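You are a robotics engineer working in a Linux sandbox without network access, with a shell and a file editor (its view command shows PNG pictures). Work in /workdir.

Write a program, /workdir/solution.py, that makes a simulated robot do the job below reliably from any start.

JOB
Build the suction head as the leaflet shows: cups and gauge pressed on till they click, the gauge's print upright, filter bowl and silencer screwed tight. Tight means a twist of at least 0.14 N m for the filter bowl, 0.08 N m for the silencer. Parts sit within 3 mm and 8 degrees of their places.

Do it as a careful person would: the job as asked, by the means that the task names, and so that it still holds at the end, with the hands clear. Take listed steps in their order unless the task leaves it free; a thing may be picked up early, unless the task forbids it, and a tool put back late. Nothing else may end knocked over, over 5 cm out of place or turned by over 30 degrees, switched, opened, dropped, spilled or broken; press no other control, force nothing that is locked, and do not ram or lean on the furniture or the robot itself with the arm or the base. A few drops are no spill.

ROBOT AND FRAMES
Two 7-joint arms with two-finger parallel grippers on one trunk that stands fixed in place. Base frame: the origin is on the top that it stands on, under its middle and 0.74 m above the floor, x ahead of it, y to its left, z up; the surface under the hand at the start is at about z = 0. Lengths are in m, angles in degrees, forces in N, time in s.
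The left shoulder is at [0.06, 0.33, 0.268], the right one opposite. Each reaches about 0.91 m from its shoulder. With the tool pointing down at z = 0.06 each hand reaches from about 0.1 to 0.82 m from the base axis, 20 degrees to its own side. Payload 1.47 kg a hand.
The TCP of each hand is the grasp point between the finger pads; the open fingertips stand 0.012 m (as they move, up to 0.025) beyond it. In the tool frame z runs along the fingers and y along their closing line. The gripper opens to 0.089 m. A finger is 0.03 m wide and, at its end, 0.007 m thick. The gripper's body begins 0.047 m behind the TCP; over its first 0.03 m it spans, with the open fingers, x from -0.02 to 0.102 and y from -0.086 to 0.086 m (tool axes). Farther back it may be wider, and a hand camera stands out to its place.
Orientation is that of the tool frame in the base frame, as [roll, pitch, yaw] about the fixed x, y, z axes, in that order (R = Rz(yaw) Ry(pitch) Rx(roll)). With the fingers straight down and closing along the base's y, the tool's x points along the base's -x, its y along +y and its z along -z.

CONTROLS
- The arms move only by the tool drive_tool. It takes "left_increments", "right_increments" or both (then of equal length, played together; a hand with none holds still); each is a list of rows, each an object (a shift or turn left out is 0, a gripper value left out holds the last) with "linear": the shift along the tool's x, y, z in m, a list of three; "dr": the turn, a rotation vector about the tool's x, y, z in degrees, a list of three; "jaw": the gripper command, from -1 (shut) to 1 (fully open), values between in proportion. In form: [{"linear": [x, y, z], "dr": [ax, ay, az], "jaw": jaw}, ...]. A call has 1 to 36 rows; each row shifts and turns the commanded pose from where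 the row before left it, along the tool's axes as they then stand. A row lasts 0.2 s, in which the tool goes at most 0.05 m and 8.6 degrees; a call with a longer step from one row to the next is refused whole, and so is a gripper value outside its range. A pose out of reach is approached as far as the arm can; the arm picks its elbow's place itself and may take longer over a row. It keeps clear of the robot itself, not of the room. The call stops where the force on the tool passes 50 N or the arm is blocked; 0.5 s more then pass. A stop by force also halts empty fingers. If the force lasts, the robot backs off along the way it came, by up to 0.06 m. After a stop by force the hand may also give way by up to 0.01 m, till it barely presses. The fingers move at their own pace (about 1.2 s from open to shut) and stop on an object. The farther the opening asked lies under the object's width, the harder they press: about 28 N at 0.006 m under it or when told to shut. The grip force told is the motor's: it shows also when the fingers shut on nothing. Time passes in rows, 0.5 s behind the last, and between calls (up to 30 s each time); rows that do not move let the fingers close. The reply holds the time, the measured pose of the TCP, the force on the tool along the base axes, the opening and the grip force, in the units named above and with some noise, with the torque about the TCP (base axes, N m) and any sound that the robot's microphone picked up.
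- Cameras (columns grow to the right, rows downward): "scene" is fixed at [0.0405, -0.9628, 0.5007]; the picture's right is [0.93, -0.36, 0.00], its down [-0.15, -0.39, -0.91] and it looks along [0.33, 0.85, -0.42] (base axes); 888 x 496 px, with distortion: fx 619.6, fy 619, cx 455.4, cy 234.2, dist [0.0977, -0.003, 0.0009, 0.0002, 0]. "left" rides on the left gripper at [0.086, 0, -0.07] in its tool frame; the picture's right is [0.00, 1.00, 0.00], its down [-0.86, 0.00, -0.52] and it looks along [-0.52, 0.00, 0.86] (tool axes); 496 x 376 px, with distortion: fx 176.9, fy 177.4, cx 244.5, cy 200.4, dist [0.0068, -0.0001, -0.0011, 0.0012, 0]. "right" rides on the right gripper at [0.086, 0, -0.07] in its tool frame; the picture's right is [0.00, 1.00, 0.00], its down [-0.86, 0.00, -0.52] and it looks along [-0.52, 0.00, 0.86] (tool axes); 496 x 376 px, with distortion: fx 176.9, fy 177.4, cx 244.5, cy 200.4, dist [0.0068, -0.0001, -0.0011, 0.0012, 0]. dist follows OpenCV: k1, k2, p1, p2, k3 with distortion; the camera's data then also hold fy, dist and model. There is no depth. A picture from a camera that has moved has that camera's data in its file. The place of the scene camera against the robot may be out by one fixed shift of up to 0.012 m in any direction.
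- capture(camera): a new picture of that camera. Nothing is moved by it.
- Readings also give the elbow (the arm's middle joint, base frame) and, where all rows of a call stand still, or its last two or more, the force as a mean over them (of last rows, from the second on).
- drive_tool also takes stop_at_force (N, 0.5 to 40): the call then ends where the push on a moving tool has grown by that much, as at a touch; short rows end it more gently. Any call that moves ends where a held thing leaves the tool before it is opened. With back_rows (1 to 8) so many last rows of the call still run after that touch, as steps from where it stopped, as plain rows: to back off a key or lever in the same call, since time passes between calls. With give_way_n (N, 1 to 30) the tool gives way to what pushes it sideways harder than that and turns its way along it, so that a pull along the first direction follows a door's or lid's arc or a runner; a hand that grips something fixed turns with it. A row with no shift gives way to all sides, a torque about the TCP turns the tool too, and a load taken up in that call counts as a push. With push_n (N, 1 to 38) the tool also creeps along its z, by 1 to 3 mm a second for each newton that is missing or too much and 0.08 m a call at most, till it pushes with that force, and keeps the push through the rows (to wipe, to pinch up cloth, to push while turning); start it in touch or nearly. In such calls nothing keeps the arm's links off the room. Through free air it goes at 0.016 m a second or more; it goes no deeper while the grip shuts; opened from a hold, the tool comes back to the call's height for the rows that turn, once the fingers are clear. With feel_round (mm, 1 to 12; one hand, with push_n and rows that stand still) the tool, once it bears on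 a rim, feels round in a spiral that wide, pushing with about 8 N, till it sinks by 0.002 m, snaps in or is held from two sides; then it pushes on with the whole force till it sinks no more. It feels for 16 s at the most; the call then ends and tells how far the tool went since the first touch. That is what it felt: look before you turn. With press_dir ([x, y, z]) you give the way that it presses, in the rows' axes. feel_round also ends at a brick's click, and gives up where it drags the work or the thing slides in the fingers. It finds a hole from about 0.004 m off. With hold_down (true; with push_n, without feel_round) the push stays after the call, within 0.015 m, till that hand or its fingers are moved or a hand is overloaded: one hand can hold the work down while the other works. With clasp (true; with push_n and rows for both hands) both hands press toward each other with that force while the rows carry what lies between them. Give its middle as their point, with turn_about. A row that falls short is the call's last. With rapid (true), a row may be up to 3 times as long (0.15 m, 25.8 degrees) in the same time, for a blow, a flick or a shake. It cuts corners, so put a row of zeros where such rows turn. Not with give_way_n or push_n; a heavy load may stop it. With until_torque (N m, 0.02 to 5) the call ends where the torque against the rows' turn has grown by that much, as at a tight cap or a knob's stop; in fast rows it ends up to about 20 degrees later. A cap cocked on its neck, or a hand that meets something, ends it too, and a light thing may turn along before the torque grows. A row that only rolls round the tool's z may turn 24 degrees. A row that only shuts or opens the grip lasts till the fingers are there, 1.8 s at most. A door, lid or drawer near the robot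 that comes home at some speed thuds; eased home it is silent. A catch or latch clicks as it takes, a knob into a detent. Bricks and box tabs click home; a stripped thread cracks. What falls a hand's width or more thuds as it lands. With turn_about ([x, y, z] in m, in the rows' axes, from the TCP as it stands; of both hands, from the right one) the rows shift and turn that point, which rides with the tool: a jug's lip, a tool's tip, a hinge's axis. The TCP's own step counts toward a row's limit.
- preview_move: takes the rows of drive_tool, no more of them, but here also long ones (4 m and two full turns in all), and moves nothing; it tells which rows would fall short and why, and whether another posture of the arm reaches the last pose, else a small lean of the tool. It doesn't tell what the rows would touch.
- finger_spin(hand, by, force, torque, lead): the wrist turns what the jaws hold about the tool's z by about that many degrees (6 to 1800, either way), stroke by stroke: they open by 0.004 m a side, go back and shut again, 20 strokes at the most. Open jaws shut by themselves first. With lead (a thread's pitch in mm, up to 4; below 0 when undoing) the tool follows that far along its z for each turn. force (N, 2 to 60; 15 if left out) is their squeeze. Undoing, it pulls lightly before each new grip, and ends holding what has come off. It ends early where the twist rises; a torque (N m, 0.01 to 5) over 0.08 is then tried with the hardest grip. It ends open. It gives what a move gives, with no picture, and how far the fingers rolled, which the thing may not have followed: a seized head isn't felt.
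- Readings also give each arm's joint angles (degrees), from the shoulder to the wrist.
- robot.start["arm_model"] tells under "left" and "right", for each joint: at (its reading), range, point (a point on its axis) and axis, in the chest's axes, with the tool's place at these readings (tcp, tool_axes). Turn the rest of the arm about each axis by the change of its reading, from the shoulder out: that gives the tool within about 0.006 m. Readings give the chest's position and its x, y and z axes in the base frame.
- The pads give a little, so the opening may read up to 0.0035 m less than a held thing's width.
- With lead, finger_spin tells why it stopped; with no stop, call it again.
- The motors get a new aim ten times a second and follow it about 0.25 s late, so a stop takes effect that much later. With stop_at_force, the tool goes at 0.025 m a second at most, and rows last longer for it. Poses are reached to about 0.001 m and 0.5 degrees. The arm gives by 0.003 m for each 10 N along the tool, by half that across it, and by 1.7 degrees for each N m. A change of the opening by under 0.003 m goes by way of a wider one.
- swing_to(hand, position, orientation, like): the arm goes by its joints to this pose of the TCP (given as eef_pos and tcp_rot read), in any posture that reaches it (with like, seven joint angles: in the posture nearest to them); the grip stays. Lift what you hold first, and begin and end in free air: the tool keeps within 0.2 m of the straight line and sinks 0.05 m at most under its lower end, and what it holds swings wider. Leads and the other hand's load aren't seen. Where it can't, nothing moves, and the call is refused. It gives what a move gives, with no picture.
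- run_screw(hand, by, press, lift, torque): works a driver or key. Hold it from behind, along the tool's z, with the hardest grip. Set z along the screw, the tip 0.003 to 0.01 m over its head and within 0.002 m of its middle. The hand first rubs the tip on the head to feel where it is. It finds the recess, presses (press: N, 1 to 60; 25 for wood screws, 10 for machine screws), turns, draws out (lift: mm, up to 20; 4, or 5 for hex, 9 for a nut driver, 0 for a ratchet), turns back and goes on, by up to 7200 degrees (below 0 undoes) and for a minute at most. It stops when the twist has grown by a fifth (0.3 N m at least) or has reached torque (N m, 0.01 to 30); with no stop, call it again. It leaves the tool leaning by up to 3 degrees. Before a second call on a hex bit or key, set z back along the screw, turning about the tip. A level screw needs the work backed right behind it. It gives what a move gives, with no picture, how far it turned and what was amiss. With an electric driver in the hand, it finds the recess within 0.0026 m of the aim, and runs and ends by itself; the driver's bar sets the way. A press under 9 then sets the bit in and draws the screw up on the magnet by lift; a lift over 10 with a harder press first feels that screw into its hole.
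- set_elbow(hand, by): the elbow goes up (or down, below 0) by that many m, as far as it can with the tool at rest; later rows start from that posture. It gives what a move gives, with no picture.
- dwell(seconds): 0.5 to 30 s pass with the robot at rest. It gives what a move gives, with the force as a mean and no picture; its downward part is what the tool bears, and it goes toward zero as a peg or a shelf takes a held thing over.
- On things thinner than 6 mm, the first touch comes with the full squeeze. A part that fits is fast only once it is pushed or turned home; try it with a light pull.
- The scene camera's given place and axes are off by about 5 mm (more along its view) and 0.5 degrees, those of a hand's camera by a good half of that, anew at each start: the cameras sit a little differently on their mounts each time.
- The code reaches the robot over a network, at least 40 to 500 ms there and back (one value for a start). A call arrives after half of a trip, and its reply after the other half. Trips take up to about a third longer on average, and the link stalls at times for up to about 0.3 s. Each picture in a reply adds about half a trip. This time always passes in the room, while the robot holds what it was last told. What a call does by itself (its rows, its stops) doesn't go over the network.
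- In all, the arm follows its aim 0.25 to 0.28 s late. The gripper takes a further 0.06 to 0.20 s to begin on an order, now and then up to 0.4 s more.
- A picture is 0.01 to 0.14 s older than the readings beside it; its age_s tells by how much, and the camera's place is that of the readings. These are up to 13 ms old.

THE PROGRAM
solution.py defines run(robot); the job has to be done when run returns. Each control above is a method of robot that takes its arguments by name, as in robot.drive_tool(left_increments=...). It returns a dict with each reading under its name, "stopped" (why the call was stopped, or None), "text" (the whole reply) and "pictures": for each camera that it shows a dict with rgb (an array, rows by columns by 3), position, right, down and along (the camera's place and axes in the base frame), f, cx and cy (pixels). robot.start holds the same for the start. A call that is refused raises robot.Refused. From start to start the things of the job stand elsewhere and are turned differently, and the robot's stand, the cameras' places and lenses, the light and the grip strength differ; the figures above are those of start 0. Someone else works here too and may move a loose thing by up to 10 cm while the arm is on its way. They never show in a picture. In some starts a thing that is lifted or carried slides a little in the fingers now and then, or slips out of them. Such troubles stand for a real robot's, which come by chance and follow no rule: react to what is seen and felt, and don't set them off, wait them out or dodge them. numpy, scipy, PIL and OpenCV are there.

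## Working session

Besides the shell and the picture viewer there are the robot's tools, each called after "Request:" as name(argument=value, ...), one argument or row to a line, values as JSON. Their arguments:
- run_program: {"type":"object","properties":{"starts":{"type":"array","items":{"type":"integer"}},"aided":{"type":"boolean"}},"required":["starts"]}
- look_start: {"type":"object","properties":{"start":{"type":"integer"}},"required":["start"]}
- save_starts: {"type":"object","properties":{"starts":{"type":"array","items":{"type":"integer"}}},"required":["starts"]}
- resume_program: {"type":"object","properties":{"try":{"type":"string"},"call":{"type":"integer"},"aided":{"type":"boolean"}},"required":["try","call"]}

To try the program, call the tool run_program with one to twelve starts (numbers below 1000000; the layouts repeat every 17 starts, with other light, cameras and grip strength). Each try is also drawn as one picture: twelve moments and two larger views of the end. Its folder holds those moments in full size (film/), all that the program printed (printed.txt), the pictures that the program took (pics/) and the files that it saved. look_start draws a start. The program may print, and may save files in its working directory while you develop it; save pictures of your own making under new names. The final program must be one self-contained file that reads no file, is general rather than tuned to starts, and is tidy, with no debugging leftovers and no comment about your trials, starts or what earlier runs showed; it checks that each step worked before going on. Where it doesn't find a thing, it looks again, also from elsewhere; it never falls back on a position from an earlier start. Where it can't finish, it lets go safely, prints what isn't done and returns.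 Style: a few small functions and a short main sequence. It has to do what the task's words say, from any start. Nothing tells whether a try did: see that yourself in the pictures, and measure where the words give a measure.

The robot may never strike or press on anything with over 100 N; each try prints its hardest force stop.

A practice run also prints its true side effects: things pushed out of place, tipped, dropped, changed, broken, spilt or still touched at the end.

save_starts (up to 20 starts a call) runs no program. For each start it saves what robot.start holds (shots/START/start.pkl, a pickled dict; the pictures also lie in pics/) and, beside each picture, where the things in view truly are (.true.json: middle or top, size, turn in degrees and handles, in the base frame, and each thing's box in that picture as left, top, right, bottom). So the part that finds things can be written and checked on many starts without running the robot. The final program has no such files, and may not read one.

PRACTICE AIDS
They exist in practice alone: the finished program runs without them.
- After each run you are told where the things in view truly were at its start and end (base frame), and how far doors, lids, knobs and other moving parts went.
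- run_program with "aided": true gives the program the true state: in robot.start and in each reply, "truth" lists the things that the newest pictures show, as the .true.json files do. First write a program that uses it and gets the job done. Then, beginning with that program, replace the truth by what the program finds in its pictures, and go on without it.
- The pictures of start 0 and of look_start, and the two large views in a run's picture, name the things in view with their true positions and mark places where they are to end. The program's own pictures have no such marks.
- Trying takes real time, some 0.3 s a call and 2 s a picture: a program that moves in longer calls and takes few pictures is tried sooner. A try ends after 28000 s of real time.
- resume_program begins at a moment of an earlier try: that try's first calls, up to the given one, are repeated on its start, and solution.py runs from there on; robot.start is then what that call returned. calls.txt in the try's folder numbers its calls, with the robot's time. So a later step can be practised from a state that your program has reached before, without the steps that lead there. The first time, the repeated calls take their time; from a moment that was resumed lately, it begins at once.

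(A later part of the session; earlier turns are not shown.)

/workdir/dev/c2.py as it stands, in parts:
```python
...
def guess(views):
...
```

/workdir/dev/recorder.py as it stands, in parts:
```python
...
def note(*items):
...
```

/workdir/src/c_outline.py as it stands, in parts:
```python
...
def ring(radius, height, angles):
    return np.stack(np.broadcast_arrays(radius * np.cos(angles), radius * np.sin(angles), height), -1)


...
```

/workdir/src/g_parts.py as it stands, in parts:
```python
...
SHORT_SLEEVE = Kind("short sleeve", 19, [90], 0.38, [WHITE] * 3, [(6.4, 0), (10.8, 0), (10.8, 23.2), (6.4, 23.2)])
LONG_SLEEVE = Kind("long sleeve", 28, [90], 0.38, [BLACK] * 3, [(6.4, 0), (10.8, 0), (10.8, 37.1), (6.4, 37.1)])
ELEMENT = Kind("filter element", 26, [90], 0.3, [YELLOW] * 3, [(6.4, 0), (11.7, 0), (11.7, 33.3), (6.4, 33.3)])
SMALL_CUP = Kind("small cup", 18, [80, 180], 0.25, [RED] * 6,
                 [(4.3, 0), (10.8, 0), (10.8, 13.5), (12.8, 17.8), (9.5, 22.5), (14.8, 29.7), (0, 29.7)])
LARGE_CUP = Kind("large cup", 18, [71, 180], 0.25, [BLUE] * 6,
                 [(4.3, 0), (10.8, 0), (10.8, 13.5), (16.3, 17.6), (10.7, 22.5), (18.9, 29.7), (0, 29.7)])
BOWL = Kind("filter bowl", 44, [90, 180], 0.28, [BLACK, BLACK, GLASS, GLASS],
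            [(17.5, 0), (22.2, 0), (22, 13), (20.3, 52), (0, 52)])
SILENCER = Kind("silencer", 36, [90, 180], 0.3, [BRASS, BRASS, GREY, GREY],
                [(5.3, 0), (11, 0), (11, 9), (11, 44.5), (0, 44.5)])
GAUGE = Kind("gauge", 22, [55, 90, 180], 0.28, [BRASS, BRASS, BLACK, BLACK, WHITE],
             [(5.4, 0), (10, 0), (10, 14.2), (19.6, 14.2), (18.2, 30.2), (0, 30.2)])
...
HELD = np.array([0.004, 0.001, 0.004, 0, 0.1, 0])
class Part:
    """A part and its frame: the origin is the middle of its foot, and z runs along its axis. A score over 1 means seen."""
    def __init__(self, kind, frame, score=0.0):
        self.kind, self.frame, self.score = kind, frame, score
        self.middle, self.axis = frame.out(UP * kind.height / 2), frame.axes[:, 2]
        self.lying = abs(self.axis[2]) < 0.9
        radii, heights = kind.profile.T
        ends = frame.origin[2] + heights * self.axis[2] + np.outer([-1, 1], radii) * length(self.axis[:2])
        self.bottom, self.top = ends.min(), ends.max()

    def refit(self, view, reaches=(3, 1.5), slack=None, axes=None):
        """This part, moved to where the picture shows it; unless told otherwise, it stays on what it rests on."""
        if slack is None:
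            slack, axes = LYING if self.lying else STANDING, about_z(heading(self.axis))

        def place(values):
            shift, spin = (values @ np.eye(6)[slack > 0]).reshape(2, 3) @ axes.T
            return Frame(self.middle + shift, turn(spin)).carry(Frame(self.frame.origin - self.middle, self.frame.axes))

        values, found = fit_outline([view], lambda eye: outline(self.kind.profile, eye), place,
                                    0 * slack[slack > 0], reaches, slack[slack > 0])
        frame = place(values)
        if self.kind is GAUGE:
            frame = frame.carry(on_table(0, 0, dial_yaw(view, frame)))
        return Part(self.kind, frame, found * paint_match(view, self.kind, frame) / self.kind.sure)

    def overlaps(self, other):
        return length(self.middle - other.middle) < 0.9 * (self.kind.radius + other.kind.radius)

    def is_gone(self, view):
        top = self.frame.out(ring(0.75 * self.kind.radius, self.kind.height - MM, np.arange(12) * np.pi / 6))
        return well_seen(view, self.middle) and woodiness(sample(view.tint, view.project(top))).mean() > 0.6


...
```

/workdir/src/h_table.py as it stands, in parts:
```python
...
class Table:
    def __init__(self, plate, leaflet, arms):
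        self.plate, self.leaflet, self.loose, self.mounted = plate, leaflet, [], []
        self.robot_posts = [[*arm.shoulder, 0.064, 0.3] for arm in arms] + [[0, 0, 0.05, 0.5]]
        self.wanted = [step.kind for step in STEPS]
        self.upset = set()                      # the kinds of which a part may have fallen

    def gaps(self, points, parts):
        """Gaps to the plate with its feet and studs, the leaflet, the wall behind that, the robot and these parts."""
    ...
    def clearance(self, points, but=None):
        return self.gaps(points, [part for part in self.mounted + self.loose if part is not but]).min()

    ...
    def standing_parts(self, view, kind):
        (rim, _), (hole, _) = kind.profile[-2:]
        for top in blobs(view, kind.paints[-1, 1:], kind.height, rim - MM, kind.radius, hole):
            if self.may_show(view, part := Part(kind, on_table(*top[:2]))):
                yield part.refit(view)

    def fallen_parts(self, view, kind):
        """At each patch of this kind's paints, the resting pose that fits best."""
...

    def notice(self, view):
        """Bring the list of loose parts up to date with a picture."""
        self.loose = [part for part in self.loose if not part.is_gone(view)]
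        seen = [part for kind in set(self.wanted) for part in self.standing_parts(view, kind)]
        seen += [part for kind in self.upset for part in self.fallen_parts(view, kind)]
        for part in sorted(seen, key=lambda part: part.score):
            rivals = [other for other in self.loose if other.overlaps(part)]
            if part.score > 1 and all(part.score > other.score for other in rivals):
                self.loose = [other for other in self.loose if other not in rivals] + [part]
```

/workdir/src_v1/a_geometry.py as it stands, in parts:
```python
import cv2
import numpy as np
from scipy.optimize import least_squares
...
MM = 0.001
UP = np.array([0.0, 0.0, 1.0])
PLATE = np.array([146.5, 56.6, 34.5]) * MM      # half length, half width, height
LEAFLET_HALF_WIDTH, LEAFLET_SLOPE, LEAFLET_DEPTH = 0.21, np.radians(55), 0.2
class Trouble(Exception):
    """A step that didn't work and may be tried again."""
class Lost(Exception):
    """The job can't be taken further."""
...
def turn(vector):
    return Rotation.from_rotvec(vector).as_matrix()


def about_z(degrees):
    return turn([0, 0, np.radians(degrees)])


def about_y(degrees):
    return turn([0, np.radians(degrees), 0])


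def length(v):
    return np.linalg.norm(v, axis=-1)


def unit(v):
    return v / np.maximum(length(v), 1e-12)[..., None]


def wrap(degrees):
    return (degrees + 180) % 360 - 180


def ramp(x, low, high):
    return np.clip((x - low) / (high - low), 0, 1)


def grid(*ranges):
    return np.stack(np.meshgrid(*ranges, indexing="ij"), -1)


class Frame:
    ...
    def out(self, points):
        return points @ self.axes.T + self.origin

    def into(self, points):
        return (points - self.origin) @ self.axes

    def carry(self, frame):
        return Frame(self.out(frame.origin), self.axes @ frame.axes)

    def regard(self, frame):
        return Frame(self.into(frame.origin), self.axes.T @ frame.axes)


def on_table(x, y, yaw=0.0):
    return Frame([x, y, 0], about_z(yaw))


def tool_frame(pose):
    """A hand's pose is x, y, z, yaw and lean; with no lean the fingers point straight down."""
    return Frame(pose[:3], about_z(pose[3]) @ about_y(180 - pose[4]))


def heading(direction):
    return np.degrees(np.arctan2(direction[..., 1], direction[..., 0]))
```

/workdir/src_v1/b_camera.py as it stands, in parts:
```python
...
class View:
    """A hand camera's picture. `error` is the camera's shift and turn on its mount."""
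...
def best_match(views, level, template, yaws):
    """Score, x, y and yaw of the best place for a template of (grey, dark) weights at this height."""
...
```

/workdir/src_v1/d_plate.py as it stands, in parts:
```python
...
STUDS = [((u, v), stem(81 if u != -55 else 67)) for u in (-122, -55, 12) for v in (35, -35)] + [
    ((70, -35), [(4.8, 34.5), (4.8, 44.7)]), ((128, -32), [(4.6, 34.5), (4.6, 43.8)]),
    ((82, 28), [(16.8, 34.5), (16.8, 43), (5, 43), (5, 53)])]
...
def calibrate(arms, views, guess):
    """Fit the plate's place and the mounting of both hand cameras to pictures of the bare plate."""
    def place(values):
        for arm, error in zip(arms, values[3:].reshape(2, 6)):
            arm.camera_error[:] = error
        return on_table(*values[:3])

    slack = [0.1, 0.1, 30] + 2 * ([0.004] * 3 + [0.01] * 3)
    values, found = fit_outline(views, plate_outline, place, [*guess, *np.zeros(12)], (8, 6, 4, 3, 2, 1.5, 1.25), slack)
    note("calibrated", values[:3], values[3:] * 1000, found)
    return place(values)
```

View /workdir/view/hold.png

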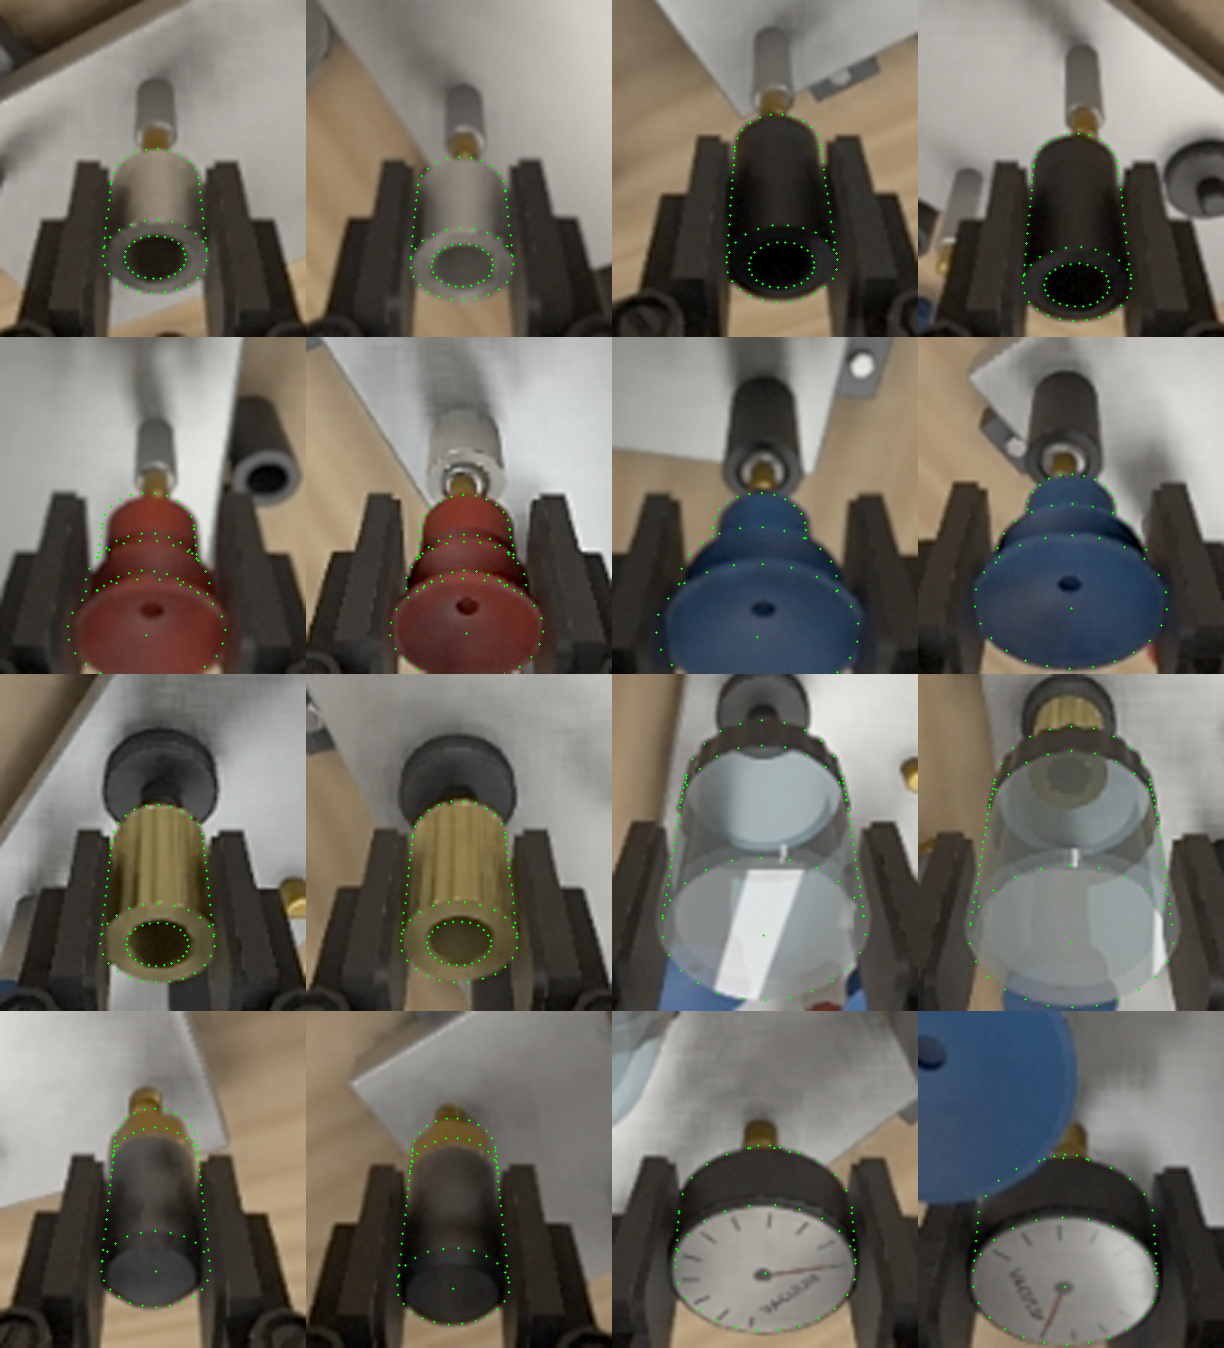

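```bash
cd /workdir; cat > src/e_arm.py <<'E'
# ---------------------------------------------------------------- the arms

OPEN = 0.089
CARRY = 0.175                                   # height of the hand on its ways
BACK = 0.075                                    # from this far behind a grasp the camera sees the part best
BASE_BERTH = 0.22                               # ways keep this far from the arm's own base


class Arm:
    def __init__(self, robot, side):
        self.robot, self.side, self.reply, self.heard = robot, side, robot.start, ""
        model = robot.start["arm_model"][side]
        self.shoulder = np.array(model["point"][0][:2])
        self.wrist_sense = np.sign(model["axis"][6][2] * -model["tool_axes"][2][2])
        self.camera_error, self.parked, self.other = np.zeros(6), False, None
        self.held = None                        # the part between the fingers, in the tool frame
        self.tried = []                         # the poses tried for the present step

    def read(self, name):
        return np.array(self.reply[f"{self.side}_{name}"])

    def frame(self):
        return Frame(self.read("eef_pos"), Rotation.from_euler("xyz", self.read("tcp_rot"), degrees=True).as_matrix())

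    def distance(self, points):
        return length(points[..., :2] - self.shoulder)

    def bearing(self, points):
        return heading(points[..., :2] - self.shoulder)

    def twist(self, poses):
        """The yaw against the bearing from the shoulder; the wrist can turn it from about 0 to 360."""
        return poses[..., 3] - self.bearing(poses)

    def pose(self):
        tool = self.frame()
        yaw, lean = np.degrees(np.arctan2([-tool.axes[0, 1], -tool.axes[2, 0]], [tool.axes[1, 1], -tool.axes[2, 2]]))
        wound = self.bearing(tool.origin) + 180 + self.wrist_sense * self.read("joint angles")[6]
        return np.array([*tool.origin, wound + wrap(yaw - wound), lean])

    def rows(self, poses, step=0.048, swing=8.4):
        rows, here = [], self.frame()
        for there in map(tool_frame, poses):
            shift, spin = here.into(there.origin), Rotation.from_matrix(here.axes.T @ there.axes).as_rotvec()
            count = int(max(length(shift) / step, np.degrees(length(spin)) / swing)) + 1
            rows += [{"linear": (shift / count @ turn(spin * k / count)).tolist(), "dr": np.degrees(spin / count).tolist()}
                     for k in range(count)]
            here = there
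        return rows

    def drive(self, rows, **options):
        """Play the rows; returns why they were stopped, if they were."""
        for k in range(0, len(rows), 36):
            self.reply = self.robot.drive_tool(**{f"{self.side}_increments": rows[k:k + 36]}, **options)
            self.heard += str(self.reply.get("heard", ""))
            if self.held and (self.read("width") < 0.012 or "left the tool" in self.reply["text"]):
                self.held = None
                raise Trouble("the part slipped out of the fingers")
            if self.reply["stopped"]:
                return self.reply["stopped"]

    def reaches(self, poses):
        try:
            preview = self.robot.preview_move(**{f"{self.side}_increments": self.rows(poses, 9, 999)})
        except self.robot.Refused:
            return False
        return "every row is in reach" in preview["text"]

    def move(self, *poses, **options):
        return self.drive(self.rows(poses), **options)

    def settle(self, pose, within):
        """Go to a pose nearby and correct the small error with which a move ends."""
        for _ in range(4):
            self.move(pose)
            if length(self.pose()[:2] - pose[:2]) < within:
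                break

    def withdraw(self):
        back = backed(self.pose(), BACK)
        self.move(back, np.maximum(back, [-np.inf, -np.inf, CARRY, -np.inf, -np.inf]))

    def lower(self, depth, force):
        return self.drive([{"linear": (self.frame().axes[2] * -depth / 4).tolist()}] * 4, stop_at_force=force)

    def push(self, force, **options):
        self.drive([{}] * 5, push_n=force, **options)

    def grip(self, opening):
        self.held = None
        self.drive([{"jaw": float(min(2 * opening / OPEN - 1, 1))}])

    def spin(self, **options):
        self.held, self.reply = None, self.robot.finger_spin(hand=self.side, **options)
        return self.reply

    def look(self):
        return View(self.robot.capture(camera=self.side)["pictures"][self.side], self.camera_error)


def backed(pose, distance):
    return np.array([*tool_frame(pose).out(-UP * distance), *pose[3:]])


@lru_cache
def hand_points(opening):
    """Points on the fingers, the gripper's body, the camera and the wrist, in the tool frame."""
    tip = np.sqrt(0.055 ** 2 - (opening / 2 - 0.009) ** 2) - 0.030
    x, y, back = grid(np.linspace(-0.015, 0.015, 7), np.linspace(0, 1, 4), np.arange(0, 0.071, 0.005)).reshape(-1, 3).T
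    finger = np.column_stack([x, opening / 2 + y * np.interp(back, [0, 0.025, 0.04, 0.055], [0.007, 0.012, 0.02, 0.04]), tip - back])
    blocks = [grid(np.linspace(*x, 7), np.linspace(-y, y, 8), z).reshape(-1, 3) for x, y, z in (
        ((-0.02, 0.02), 0.06, [-0.047]), ((0.02, 0.102), 0.04, [-0.047]),
        ((-0.04, 0.11), 0.05, [-0.077, -0.1, -0.12]), ((-0.05, 0.05), 0.05, [-0.145, -0.17, -0.2, -0.25]))]
    return np.vstack([finger, finger * [1, -1, 1], *blocks])


def route(arm, table, goal):
    """Poses that lead round the front of the arm's base, over what is in the way and down to the goal."""
    start = arm.pose()
    twists = arm.twist(start), arm.twist(goal)
    count = min(int(max(length(goal[:2] - start[:2]) / 0.04, np.ptp(twists) / 7, *abs(goal - start)[3:] / 7)) + 2, 28)
    way = np.linspace(start, goal, count)
    berth = BASE_BERTH ** 2 - (way[:, 1] - arm.shoulder[1]) ** 2
    way[:, 0] = np.maximum(way[:, 0], np.where(berth > 0, arm.shoulder[0] + np.sqrt(abs(berth)), -1))
    way[:, 3] = arm.bearing(way) + np.linspace(*twists, count)
    way = np.vstack([way, goal])
    way[:, 2] = np.maximum(way[:, 2], CARRY)
    for pose in way:
        while table.clearance(tool_frame(pose).out(hand_points(OPEN))) < 0.015:
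            pose[2] += 0.02
            if pose[2] > 0.4:
                return None
    return [*way, goal]


def travel(arm, table, goal, *then):
    """Go to the goal if the way there is free and in reach, and so are the poses `then`."""
    if arm.pose()[2] < CARRY - 0.02:
        arm.withdraw()
    way = route(arm, table, goal)
    if way is None or not arm.reaches([*way, *then]):
        return False
    arm.parked = False
    arm.move(*way)
    return length(arm.pose()[:3] - goal[:3]) < 0.02


def park(arm, table):
    """Take the hand out to its own side, out of the other arm's way."""
    twist = np.clip(arm.twist(arm.pose()), 60, 300)
    for bearing in np.sign(arm.shoulder[1]) * np.array([75, 95, 55]):
        if not arm.parked:
            spot = arm.shoulder + ring(0.38, 0, np.radians(bearing))[:2]
            arm.parked = travel(arm, table, np.array([*spot, 0.3, bearing + twist, 0]))


E
python - <<'E'
p='/workdir/src/a_geometry.py'
s=open(p).read()
s=s.replace("import cv2\n","from functools import lru_cache\n\nimport cv2\n")
open(p,'w').write(s)
p='/workdir/src/g_parts.py'
s=open(p).read()
a=s.index("        radii, heights = kind.profile.T"); b=s.index("    def refit")
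s=s[:a]+'''        self.bottom, self.top = self.span(UP)

    def span(self, direction):
        """From where to where the part reaches along a direction."""
        (radii, heights), along = self.kind.profile.T, self.axis @ direction
        ends = self.frame.origin @ direction + heights * along + np.outer([-1, 1], radii) * np.sqrt(abs(1 - along ** 2))
        return ends.min(), ends.max()

'''+s[b:]
open(p,'w').write(s)
E
cat > src/i_survey.py <<'E'
# ---------------------------------------------------------------- looking round

def effort(arm, poses):
    """Roughly the seconds that it takes the arm to get to these poses."""
    here = arm.pose()
    return np.maximum(length(poses[:, :2] - here[:2]) / 0.2, abs(arm.twist(poses) - arm.twist(here)) / 35)


def in_sight(poses, spots):
    """For each pose of the hand, which spots of the table its camera sees well."""
    away = spots[None, :, :2] - poses[:, None, :2]
    ahead = ring(1, 0, np.radians(poses[:, 3]))[:, None, :2]
    along, aside = (away * ahead).sum(2) + 0.086, (away * ahead[..., ::-1] * [-1, 1]).sum(2)
    height = poses[:, 2:3] + 0.03
    return (along > -0.22 * height) & (along < 0.78 * height) & (abs(aside) < 0.85 * height)


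def table_spots(table):
    """Spots all over the table around the plate."""
    spots = table.plate.out(grid(np.arange(-0.5, 0.51, 0.025), np.arange(-0.3, 0.27, 0.025), [0]).reshape(-1, 3))
    u, v, _ = table.leaflet.into(spots).T
    return spots[((abs(u) > LEAFLET_HALF_WIDTH) | (v < 0)) & (spots[:, 0] > 0.02)]


def sweep(arm, table, height, twists):
    """Yield pictures until all of the table on this arm's side has been in view."""
    poses = grid(np.arange(0.24, 0.66, 0.08), np.arange(-120, 121, 12), twists).reshape(-1, 3)
    places = ring(poses[:, 0], height, np.radians(poses[:, 1])) + [*arm.shoulder, 0]
    poses = np.column_stack([places, poses[:, 1] + poses[:, 2], np.zeros(len(poses))])
    poses, spots = poses[(poses[:, 0] > 0.1) & (length(poses[:, :2]) > 0.2)], table_spots(table)
    sight = in_sight(poses, spots[arm.distance(spots) <= arm.other.distance(spots)])
    park(arm.other, table)
    for _ in range(40):
        best = np.argmax(sight.sum(1) / (8 + effort(arm, poses)))
        if sight[best].sum() <= sight.shape[1] // 100:
            return
        if table.clearance(tool_frame(poses[best]).out(hand_points(OPEN))) > 0.03 and travel(arm, table, poses[best]):
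            sight[:, sight[best].copy()] = False
            yield arm.look()
        sight[(length(poses[:, :2] - poses[best, :2]) < 0.06) & (abs(wrap(poses[:, 3] - poses[best, 3])) < 30)] = False


def look_at_plate(arm, table):
    """Pictures of the plate from three places, with the camera turned another way at each."""
    twists = (35, 125, 215) if arm.twist(arm.pose()) < 180 else (325, 235, 145)
    park(arm.other, table)
    for u, twist in zip(np.sign(arm.shoulder[1]) * np.array([0.06, 0, -0.06]), twists):
        away = table.plate.out(np.array([u, 0, 0]))[:2] - arm.shoulder
        spot = arm.shoulder + unit(away) * np.clip(length(away), 0.24, 0.64)
        if travel(arm, table, np.array([*spot, CARRY, arm.bearing(spot) + twist, 0])):
            yield arm.look()


def find_plate_and_leaflet(arms):
    """Their rough places, from where the hands stand or else from higher up."""
    views = [arm.look() for arm in arms]
    for twist in (150, 210, 90, 270):
        plate_score, *plate = best_match(views, PLATE[2], plate_template, range(0, 360, 3))
        leaflet_score, *leaflet = best_match(views, 0, leaflet_template, range(plate[2] - 12, plate[2] + 13, 2))
        note("match", plate_score, leaflet_score)
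        if plate_score > 1.4 and leaflet_score > 1:
            return on_table(*plate), on_table(*leaflet)
        for arm in arms:
            start, goal = arm.pose(), np.array([0.36, 0.6 * arm.shoulder[1], 0.38, twist, 0])
            arm.move(*np.linspace([*start[:2], goal[2], start[3], 0], goal, 8))
        views = [arm.look() for arm in arms]
    raise Lost("the plate and the leaflet aren't to be seen")


def survey(arms):
    """Find the plate, the leaflet and the loose parts, and calibrate the hand cameras."""
    table, views = Table(*find_plate_and_leaflet(arms), arms), []
    for arm in arms:
        views += look_at_plate(arm, table)
        views += sweep(arm, table, 0.23, range(30, 331, 60))
    table.plate = calibrate(arms, views, table.plate)
    for view in views:
        table.notice(view)
    return table


def search(arms, table):
    """Yield pictures of the table, each round from elsewhere, and with each picture whether a round is over."""
    arms = sorted(arms, key=lambda arm: arm.parked)
    if not arms[0].parked:
        if arms[0].pose()[2] < CARRY - 0.02:
            arms[0].withdraw()
        yield arms[0].look(), False
    for again, (height, twists) in enumerate([(0.2, (60, 180, 300)), (0.26, (120, 240)), (0.18, (90, 150, 210, 270))]):
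        for arm in sorted(arms, key=lambda arm: arm.parked):
            for view in sweep(arm, table, height, twists):
                yield view, again


def find(arms, table, kind):
    """The loose part of this kind to take next. If some are missing, they may have fallen and are looked for."""
    def known(score):
        return [part for part in table.loose if part.kind is kind and part.score > score]

    if len(known(1.2)) < table.wanted.count(kind):
        table.upset = kind
        for view, again in search(arms, table):
            table.notice(view)
            note("search", [(p.middle * 1000, p.axis[2], p.score) for p in known(0)])
            if len(known(1.2)) >= table.wanted.count(kind) or again and known(1):
                break
    if not known(1):
        raise Lost(f"no {kind.name} is to be seen")
    working = min(arms, key=lambda arm: arm.parked)
    return max(known(1), key=lambda part: min(part.score, 1.3) + 0.1 * (part.bottom > 0.01) - 0.1 * working.distance(part.middle))


E
cat > src/j_job.py <<'E'
# ---------------------------------------------------------------- taking and setting down

PAD = np.array([0, 0, 0.012])                   # the middle of the finger pads in the tool frame
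TWISTS = np.arange(15, 346, 15)
LEANS = 27, 15, 0, -15, -30, -45, -63           # beyond these the camera or the wrist meets the table
NEAR, FAR = 0.17, 0.72                          # the wrist works between these distances from a shoulder


def opening(part, closing):
    return round(np.ptp(part.span(closing)) + 0.012, 3)


@lru_cache
def least_height(lean):
    """How far over a surface the hand must stay at this lean."""
    return 0.003 - tool_frame([0, 0, 0, 0, lean]).out(hand_points(0.02))[:, 2].min()


def pose_with(point, spot, yaw, lean, level=0.0):
    """The pose that brings a point of the tool frame to a spot, or as near as the surface at that level allows."""
    x, y, z = spot - tool_frame([0, 0, 0, yaw, lean]).out(point)
    return np.array([x, y, max(z, level + least_height(round(lean))), yaw, lean])


def awkwardness(arm, table, pose, width, but=None):
    """A cost in seconds for a tight place, a strained arm or a pose like one tried before; infinite if it won't do."""
    wrist = backed(pose, 0.25)
    near, far = min(arm.distance(wrist), arm.other.distance(wrist)), arm.distance(wrist)
    if near < NEAR or far > FAR or (gap := table.clearance(tool_frame(pose).out(hand_points(width)), but)) < 0.002:
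        return np.inf
    strain = ramp(near, NEAR + 0.04, NEAR) + ramp(far, FAR - 0.06, FAR) + 0.2 * ramp(abs(arm.twist(pose) - 180), 135, 165)
    return max(6 - gap / 0.002, 0) ** 2 + 20 * strain + abs(pose[4]) / 10 + sum(likeness_of_poses(pose, old) for old in arm.tried)


def likeness_of_poses(poses, pose):
    return 15 * np.exp(-np.sum(((poses - pose) / [0.04, 0.04, 0.04, 30, 12]) ** 2, -1))


def approach(arm, table, poses, costs, goal, limit=1000):
    """Go to `goal(pose)` for the cheapest of these poses that is in reach, and return that pose."""
    poses = np.array(poses)
    costs = costs + effort(arm, poses)
    for _ in range(12):
        best = np.argmin(costs)
        if costs[best] > limit:
            break
        park(arm.other, table)
        arm.tried.append(poses[best])
        if travel(arm, table, goal(poses[best]), poses[best]):
            return poses[best]
        costs += likeness_of_poses(poses, poses[best])
        costs[best] = np.inf
    return None


def grasps(arm, part):
    """Poses that take the part from all sides, also a little off its middle; a lying one across or end to end."""
    bearing = arm.bearing(part.middle)
    twists = (heading(part.axis) - bearing + np.arange(0, 360, 90)) % 360 if part.lying else TWISTS
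    for yaw, lean, offset in product(bearing + twists, LEANS, (0, -0.007, 0.007)):
        ahead, closing, _ = about_z(yaw).T
        pinch = part.frame.out(part.kind.pinch)
        pinch += offset * ahead + (part.middle - pinch) @ closing * closing
        if part.axis[2] < 0.9 or lean > -40:
            yield pose_with(PAD, pinch, yaw, lean, part.bottom)


def righting(held, lean):
    """The hand's lean and the part's tilt for setting it down: upright if that can be, else lying, else as it is."""
    upright = heading(-held.axis[[2, 0]])
    for tilt in (0, 90, -90):
        if abs(held.axis[1]) < 0.3 and min(LEANS) - 3 < wrap(upright - tilt) < max(LEANS) + 3:
            return wrap(upright - tilt), abs(tilt)
    return lean, 180


def placing(held, spot, yaw, lean):
    """The pose that sets a held part down on a spot, and how far the part has yet to sink from there."""
    turned = Part(held.kind, tool_frame([0, 0, 0, yaw, lean]).carry(held.frame))
    pose = pose_with(held.middle, spot + UP * (turned.middle[2] - turned.bottom), yaw, lean)
    return pose, pose[2] + turned.bottom


def take(arm, table, part, grasp):
    """From just behind this grasp, look at the part once more and take it."""
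    width = opening(part, tool_frame(grasp).axes[:, 1])
    arm.grip(width)
    view = arm.look()
    table.loose.remove(part)
    fresh = part.refit(view, (4, 2, 1.25))
    table.add(fresh)
    table.notice(view)
    note("close", part.kind.name, fresh.frame.origin * 1000, fresh.axis, "score", fresh.score, "shift", (fresh.middle - part.middle) * 1000)
    fresh = next((other for other in table.loose if other.kind is part.kind and length(other.middle - part.middle) < 0.008), None)
    if fresh is None or abs(fresh.axis[2] - part.axis[2]) > 0.1 or fresh.axis @ part.axis < 0.97:
        raise Trouble("the part isn't as it was seen before")
    grasp = grasp + [*(fresh.middle - part.middle), wrap(heading(fresh.axis) - heading(part.axis)) * part.lying, 0]
    if table.clearance(tool_frame(grasp).out(hand_points(width)), fresh) < 0.001:
        raise Trouble("there is no room for the fingers")
    table.loose.remove(fresh)
    arm.settle(backed(grasp, 0.035), 0.0012)
    arm.move(grasp, stop_at_force=8)
    if length(arm.pose()[:3] - grasp[:3]) > 0.004:
        raise Trouble("the fingers met something")
    arm.grip(0)
    note("grasp", arm.side, grasp, "off", (arm.pose() - grasp)[:3] * 1000, "width", arm.read("width") * 1000, width * 1000 - 12)
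    if not 0.016 < arm.read("width") < width - 0.007:
        arm.grip(width)
        raise Trouble("the fingers didn't get the part")
    hold = arm.frame().regard(fresh.frame)
    hold.origin[1] -= arm.frame().into(fresh.middle)[1]
    arm.held = Part(part.kind, hold)


def check_hold(arm):
    """Measure in a picture how the part sits in the fingers now."""
    tool, old = arm.frame(), arm.held
    seen = Part(old.kind, tool.carry(old.frame)).refit(arm.look(), (4, 2, 1.25), HELD, tool.axes)
    arm.held = Part(old.kind, tool.regard(seen.frame))
    note("hold", (arm.held.frame.origin - old.frame.origin) * 1000, np.degrees(arm.held.axis[0] - old.axis[0]), seen.score,
         wrap(heading(arm.held.frame.axes[:, 0]) - heading(old.frame.axes[:, 0])))


def let_go(arm, width):
    arm.grip(width)
    arm.withdraw()


def set_aside(arm, table):
    """Set the held part down on a free spot that both hands can work at."""
    held, spots, width = arm.held, table_spots(table), opening(arm.held, np.array([0, 1, 0]))
    lean, tilt = righting(held, arm.pose()[4])
    costs = length(spots[:, :2] - arm.pose()[:2]) + 20 * np.maximum(0.08 - table.gaps(spots, table.loose), 0)
    costs += sum(10 * np.maximum(abs(hand.distance(spots) - 0.44) - 0.17, 0) for hand in (arm, arm.other))
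    poses = [placing(held, spot, arm.bearing(spot) + twist, lean)[0] for spot in spots[np.argsort(costs)[:60:3]] for twist in TWISTS[1::2]]
    costs = np.repeat(np.sort(costs)[:60:3], len(TWISTS[1::2])) * 20 + [awkwardness(arm, table, pose, width) for pose in poses]
    pose = approach(arm, table, poses, costs, lambda pose: pose + [0, 0, 0.02, 0, 0])
    if pose is None:
        raise Trouble("there is no place to set the part down")
    stopped = arm.lower(0.022, 3)
    part = Part(held.kind, arm.frame().carry(held.frame))
    note("aside", arm.pose(), "tilt", tilt, "bottom", part.bottom * 1000, stopped is not None)
    let_go(arm, width)
    if tilt == 0:
        table.add(Part(held.kind, on_table(*part.middle[:2], heading(part.frame.axes[:, 0])), 1.25))
    table.notice(arm.look())


# ---------------------------------------------------------------- mounting

class Step:
    """A part's place: on which stud, how high its foot rests and must be to clear the stud (mm), and how it is fixed."""

    def __init__(self, kind, stud, rest, clear, clicks=False, torque=0.0, pitch=0.0):
        self.kind, self.clicks, self.torque, self.pitch = kind, clicks, torque, pitch
        self.seat, self.stroke = np.array([*STUDS[stud][0], rest]) * MM, (clear - rest) * MM


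STEPS = [*[Step(SHORT_SLEEVE, stud, 34.5, 68) for stud in (2, 3)],
         *[Step(LONG_SLEEVE, stud, 34.5, 82) for stud in (0, 1, 4, 5)],
         *[Step(SMALL_CUP, stud, 58, 68, clicks=True) for stud in (2, 3)],
         *[Step(LARGE_CUP, stud, 72, 82, clicks=True) for stud in (0, 1, 4, 5)],
         Step(ELEMENT, 8, 44.5, 54),
         Step(BOWL, 8, 35, 78, torque=0.2, pitch=2),
         Step(SILENCER, 7, 34.5, 45, torque=0.12, pitch=1.5),
         Step(GAUGE, 6, 34.5, 46, clicks=True)]


def homes(arm, table, step, held):
    """The poses that put a held part in its place, the gauge with its print upright; none if it is held askew."""
    seat, twists = table.plate.out(step.seat), TWISTS
    if held.axis[2] > -np.cos(np.radians(6)) or step.torque and abs(held.middle[0]) > 0.003:
        return []
    if step.kind is GAUGE:
        twists = [(heading(table.plate.axes[:, 0]) - heading(about_y(180) @ held.frame.axes[:, 0]) - arm.bearing(seat)) % 360]
    return [pose_with(held.frame.origin, seat, arm.bearing(seat) + twist, 0) for twist in twists]


def fetch(arms, table, step):
    """Take a part for this step, if possible so that the hand can mount it, or else so that it can right it."""
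    @lru_cache
    def mounting(arm, *home):
        return awkwardness(arm, table, np.array(home), width)

    def cost(arm, grasp):
        held = Part(part.kind, tool_frame(grasp).regard(part.frame))
        lean, tilt = righting(held, grasp[4])
        aside = 30 + tilt / 2 + placing(held, np.zeros(3), 0, lean)[1] / MM
        onward = min([aside] + [mounting(arm, *home.round(3)) for home in homes(arm, table, step, held)])
        return onward + awkwardness(arm, table, grasp, opening(held, np.array([0, 1, 0])), part) + abs(held.middle[0]) / 0.002 * (not part.lying)

    part = find(arms, table, step.kind)
    width = round(2 * part.kind.radius + 0.012, 3)
    choices = [(arm, poses := list(grasps(arm, part)), np.array([cost(arm, pose) for pose in poses])) for arm in arms]
    for arm, poses, costs in sorted(choices, key=lambda choice: choice[2].min() + 10 * choice[0].parked):
        note("plan", arm.side, part.middle * 1000, part.axis, np.round(costs.min(), 1), "of", [np.round(c[2].min(), 1) for c in choices])
        if (grasp := approach(arm, table, poses, costs, lambda pose: backed(pose, BACK))) is not None:
            take(arm, table, part, grasp)
            return arm
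    table.loose.remove(part)
    raise Trouble("no hand can get at the part")


def bring(arm, table, step):
    """Carry the held part to just over its stud; returns the pose in which it will be home."""
    poses = homes(arm, table, step, arm.held)
    costs = [awkwardness(arm, table, pose, opening(arm.held, np.array([0, 1, 0]))) for pose in poses]
    if not poses or approach(arm, table, poses, costs, lambda pose: backed(pose, step.stroke + 0.01), 60) is None:
        raise Trouble("the part can't be mounted as it is held")
    check_hold(arm)
    here = arm.pose()
    home = min(homes(arm, table, step, arm.held), key=lambda pose: abs(pose[3] - here[3]), default=None)
    if home is None or abs(home[3] - here[3]) > 6 or length(home[:2] - here[:2]) > 0.006:
        raise Trouble("the part has slid in the fingers")
    return home


def insert(arm, step, home):
    """Lower the held part over its stud until it bears, feeling round if it lands on the rim."""
    def on_rim():
        note("at", (arm.pose() - home)[:3] * 1000, arm.heard, arm.read("contact_force"))
        return arm.pose()[2] - home[2] > 0.0055 and "snap" not in arm.heard

    arm.settle(backed(home, step.stroke + 0.003), 0.0006)
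    arm.heard = ""
    arm.lower(arm.pose()[2] - home[2] + 0.004, 5)
    if on_rim():
        arm.push(4)
    if on_rim():
        arm.push(8, feel_round=3)
    if on_rim():
        raise Trouble("the part doesn't go over its stud")


def press_home(arm):
    """Press until the part clicks; if no click is heard, try it with a light pull."""
    if "snap" not in arm.heard:
        arm.push(13)
    if "snap" not in arm.heard and not arm.lower(-0.008, 8):
        raise Trouble("the part doesn't click home")


def screw_tight(arm, step):
    """Turn until the torque is reached; if that comes too soon or not at all, the part is undone again."""
    held, rolled = arm.held, 0
    arm.push(6)
    for _ in range(3):
        reply = arm.spin(by=1440, torque=step.torque, lead=step.pitch)
        rolled += reply["fingers rolled"]
        note("spun", rolled, reply["stopped"], reply.get("heard"))
        if "rose to the torque" in reply["text"]:
            if rolled / 360 * step.pitch > 3:
                return
            break
    arm.spin(by=-1440, lead=-step.pitch)
    arm.held = held
    raise Trouble("the thread doesn't take")


def check_print(arm, table, seat):
    gauge = Part(GAUGE, Frame(seat, table.plate.axes)).refit(arm.look())
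    note("print", gauge.score, heading(table.plate.regard(gauge.frame).axes[:, 0]))
    if abs(heading(table.plate.regard(gauge.frame).axes[:, 0])) > 8:
        raise Lost("the gauge's print isn't upright")


def mount(arms, table, step):
    """Do one step; after a mishap the part is set aside or looked for, and the step is begun again."""
    seated = Part(step.kind, Frame(table.plate.out(step.seat), table.plate.axes), 1.25)
    table.upset, arms[0].tried, arms[1].tried = None, [], []
    for _ in range(12):
        try:
            for arm in arms:
                if arm.held:
                    set_aside(arm, table)
            arm = fetch(arms, table, step)
            home = bring(arm, table, step)
            insert(arm, step, home)
            if step.clicks:
                press_home(arm)
            if step.torque:
                screw_tight(arm, step)
            break
        except Trouble as trouble:
            note("TROUBLE", trouble)
            table.upset, reason = step.kind, trouble
            if not arm.held and length(arm.pose()[:2] - seated.middle[:2]) < 0.01:
                table.add(seated)
    else:
        raise Lost(reason)
    let_go(arm, 2 * step.kind.radius + 0.012)
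    table.mounted.append(seated)
    table.wanted.remove(step.kind)
    if step.kind is GAUGE:
        check_print(arm, table, seated.frame.origin)


def clear_hands(arms, table):
    for arm in arms:
        with suppress(Trouble):
            if arm.held:
                set_aside(arm, table)
            park(arm, table)


def run(robot):
    arms = left, right = Arm(robot, "left"), Arm(robot, "right")
    left.other, right.other, table = right, left, None
    try:
        table = survey(arms)
        for step in STEPS:
            note("STEP", step.kind.name, step.seat * 1000)
            mount(arms, table, step)
        print("The suction head is built.")
    except Lost as reason:
        print(f"Stopped: {reason}. Not mounted:", ", ".join(kind.name for kind in table.wanted) if table else "all parts")
    if table:
        clear_hands(arms, table)
E
python - <<'E'
p='/workdir/src/a_geometry.py'
s=open(p).read()
s=s.replace("from functools import lru_cache\n","from contextlib import suppress\nfrom functools import lru_cache\nfrom itertools import product\n")
open(p,'w').write(s)
p='/workdir/src/h_table.py'
s=open(p).read()
a=s.index("    def notice")
s=s[:a]+'''    def add(self, part):
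        """List a part as loose, unless something that fits better was seen in its place."""
        rivals = [other for other in self.loose if other.overlaps(part)]
        if part.score > 1 and all(part.score > other.score for other in rivals):
            self.loose = [other for other in self.loose if other not in rivals] + [part]

    def notice(self, view):
        """Bring the list of loose parts up to date with a picture."""
        self.loose = [part for part in self.loose if not part.is_gone(view)]
        seen = [part for kind in set(self.wanted) for part in self.standing_parts(view, kind)]
        for part in sorted([*seen, *self.fallen_parts(view, self.upset)] if self.upset else seen, key=lambda part: part.score):
            self.add(part)


'''
s=s.replace("self.upset = set()                      # the kinds of which a part may have fallen","self.upset = None                       # the kind of which a part may have fallen")
open(p,'w').write(s)
p='/workdir/src/d_plate.py'
s=open(p).read()
s=s.replace("[*guess, *np.zeros(12)]","[*guess.origin[:2], heading(guess.axes[:, 0]), *np.zeros(12)]")
s=s.replace('''    return place(values)
''','''    if found < 0.25:
        raise Lost("the plate doesn't look as it should")
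    return place(values)
''')
open(p,'w').write(s)
E
python - <<'E'
import pickle
s,calls=pickle.load(open('/workdir/runs/009_start2/log.pkl','rb'))
for n,kw,r in calls:
    if n=='finger_spin': print({k:v for k,v in r.items() if not k.startswith(('left','right','chest','truth','text','pictures'))})
E
```

```text
{'stopped': 'the twist at the wrist rose to the torque asked for', 'clock': 580.8, 'stops so far': '1, the hardest at 50 N', 'fingers rolled': 908.0, 'strokes': 8}
{'stopped': None, 'clock': 668.5, 'stops so far': '1, the hardest at 50 N', 'fingers rolled': 1040.0, 'strokes': 7}
{'stopped': 'the twist at the wrist rose to the torque asked for', 'clock': 689.4, 'stops so far': '1, the hardest at 50 N', 'fingers rolled': 21.0, 'strokes': 2}
```

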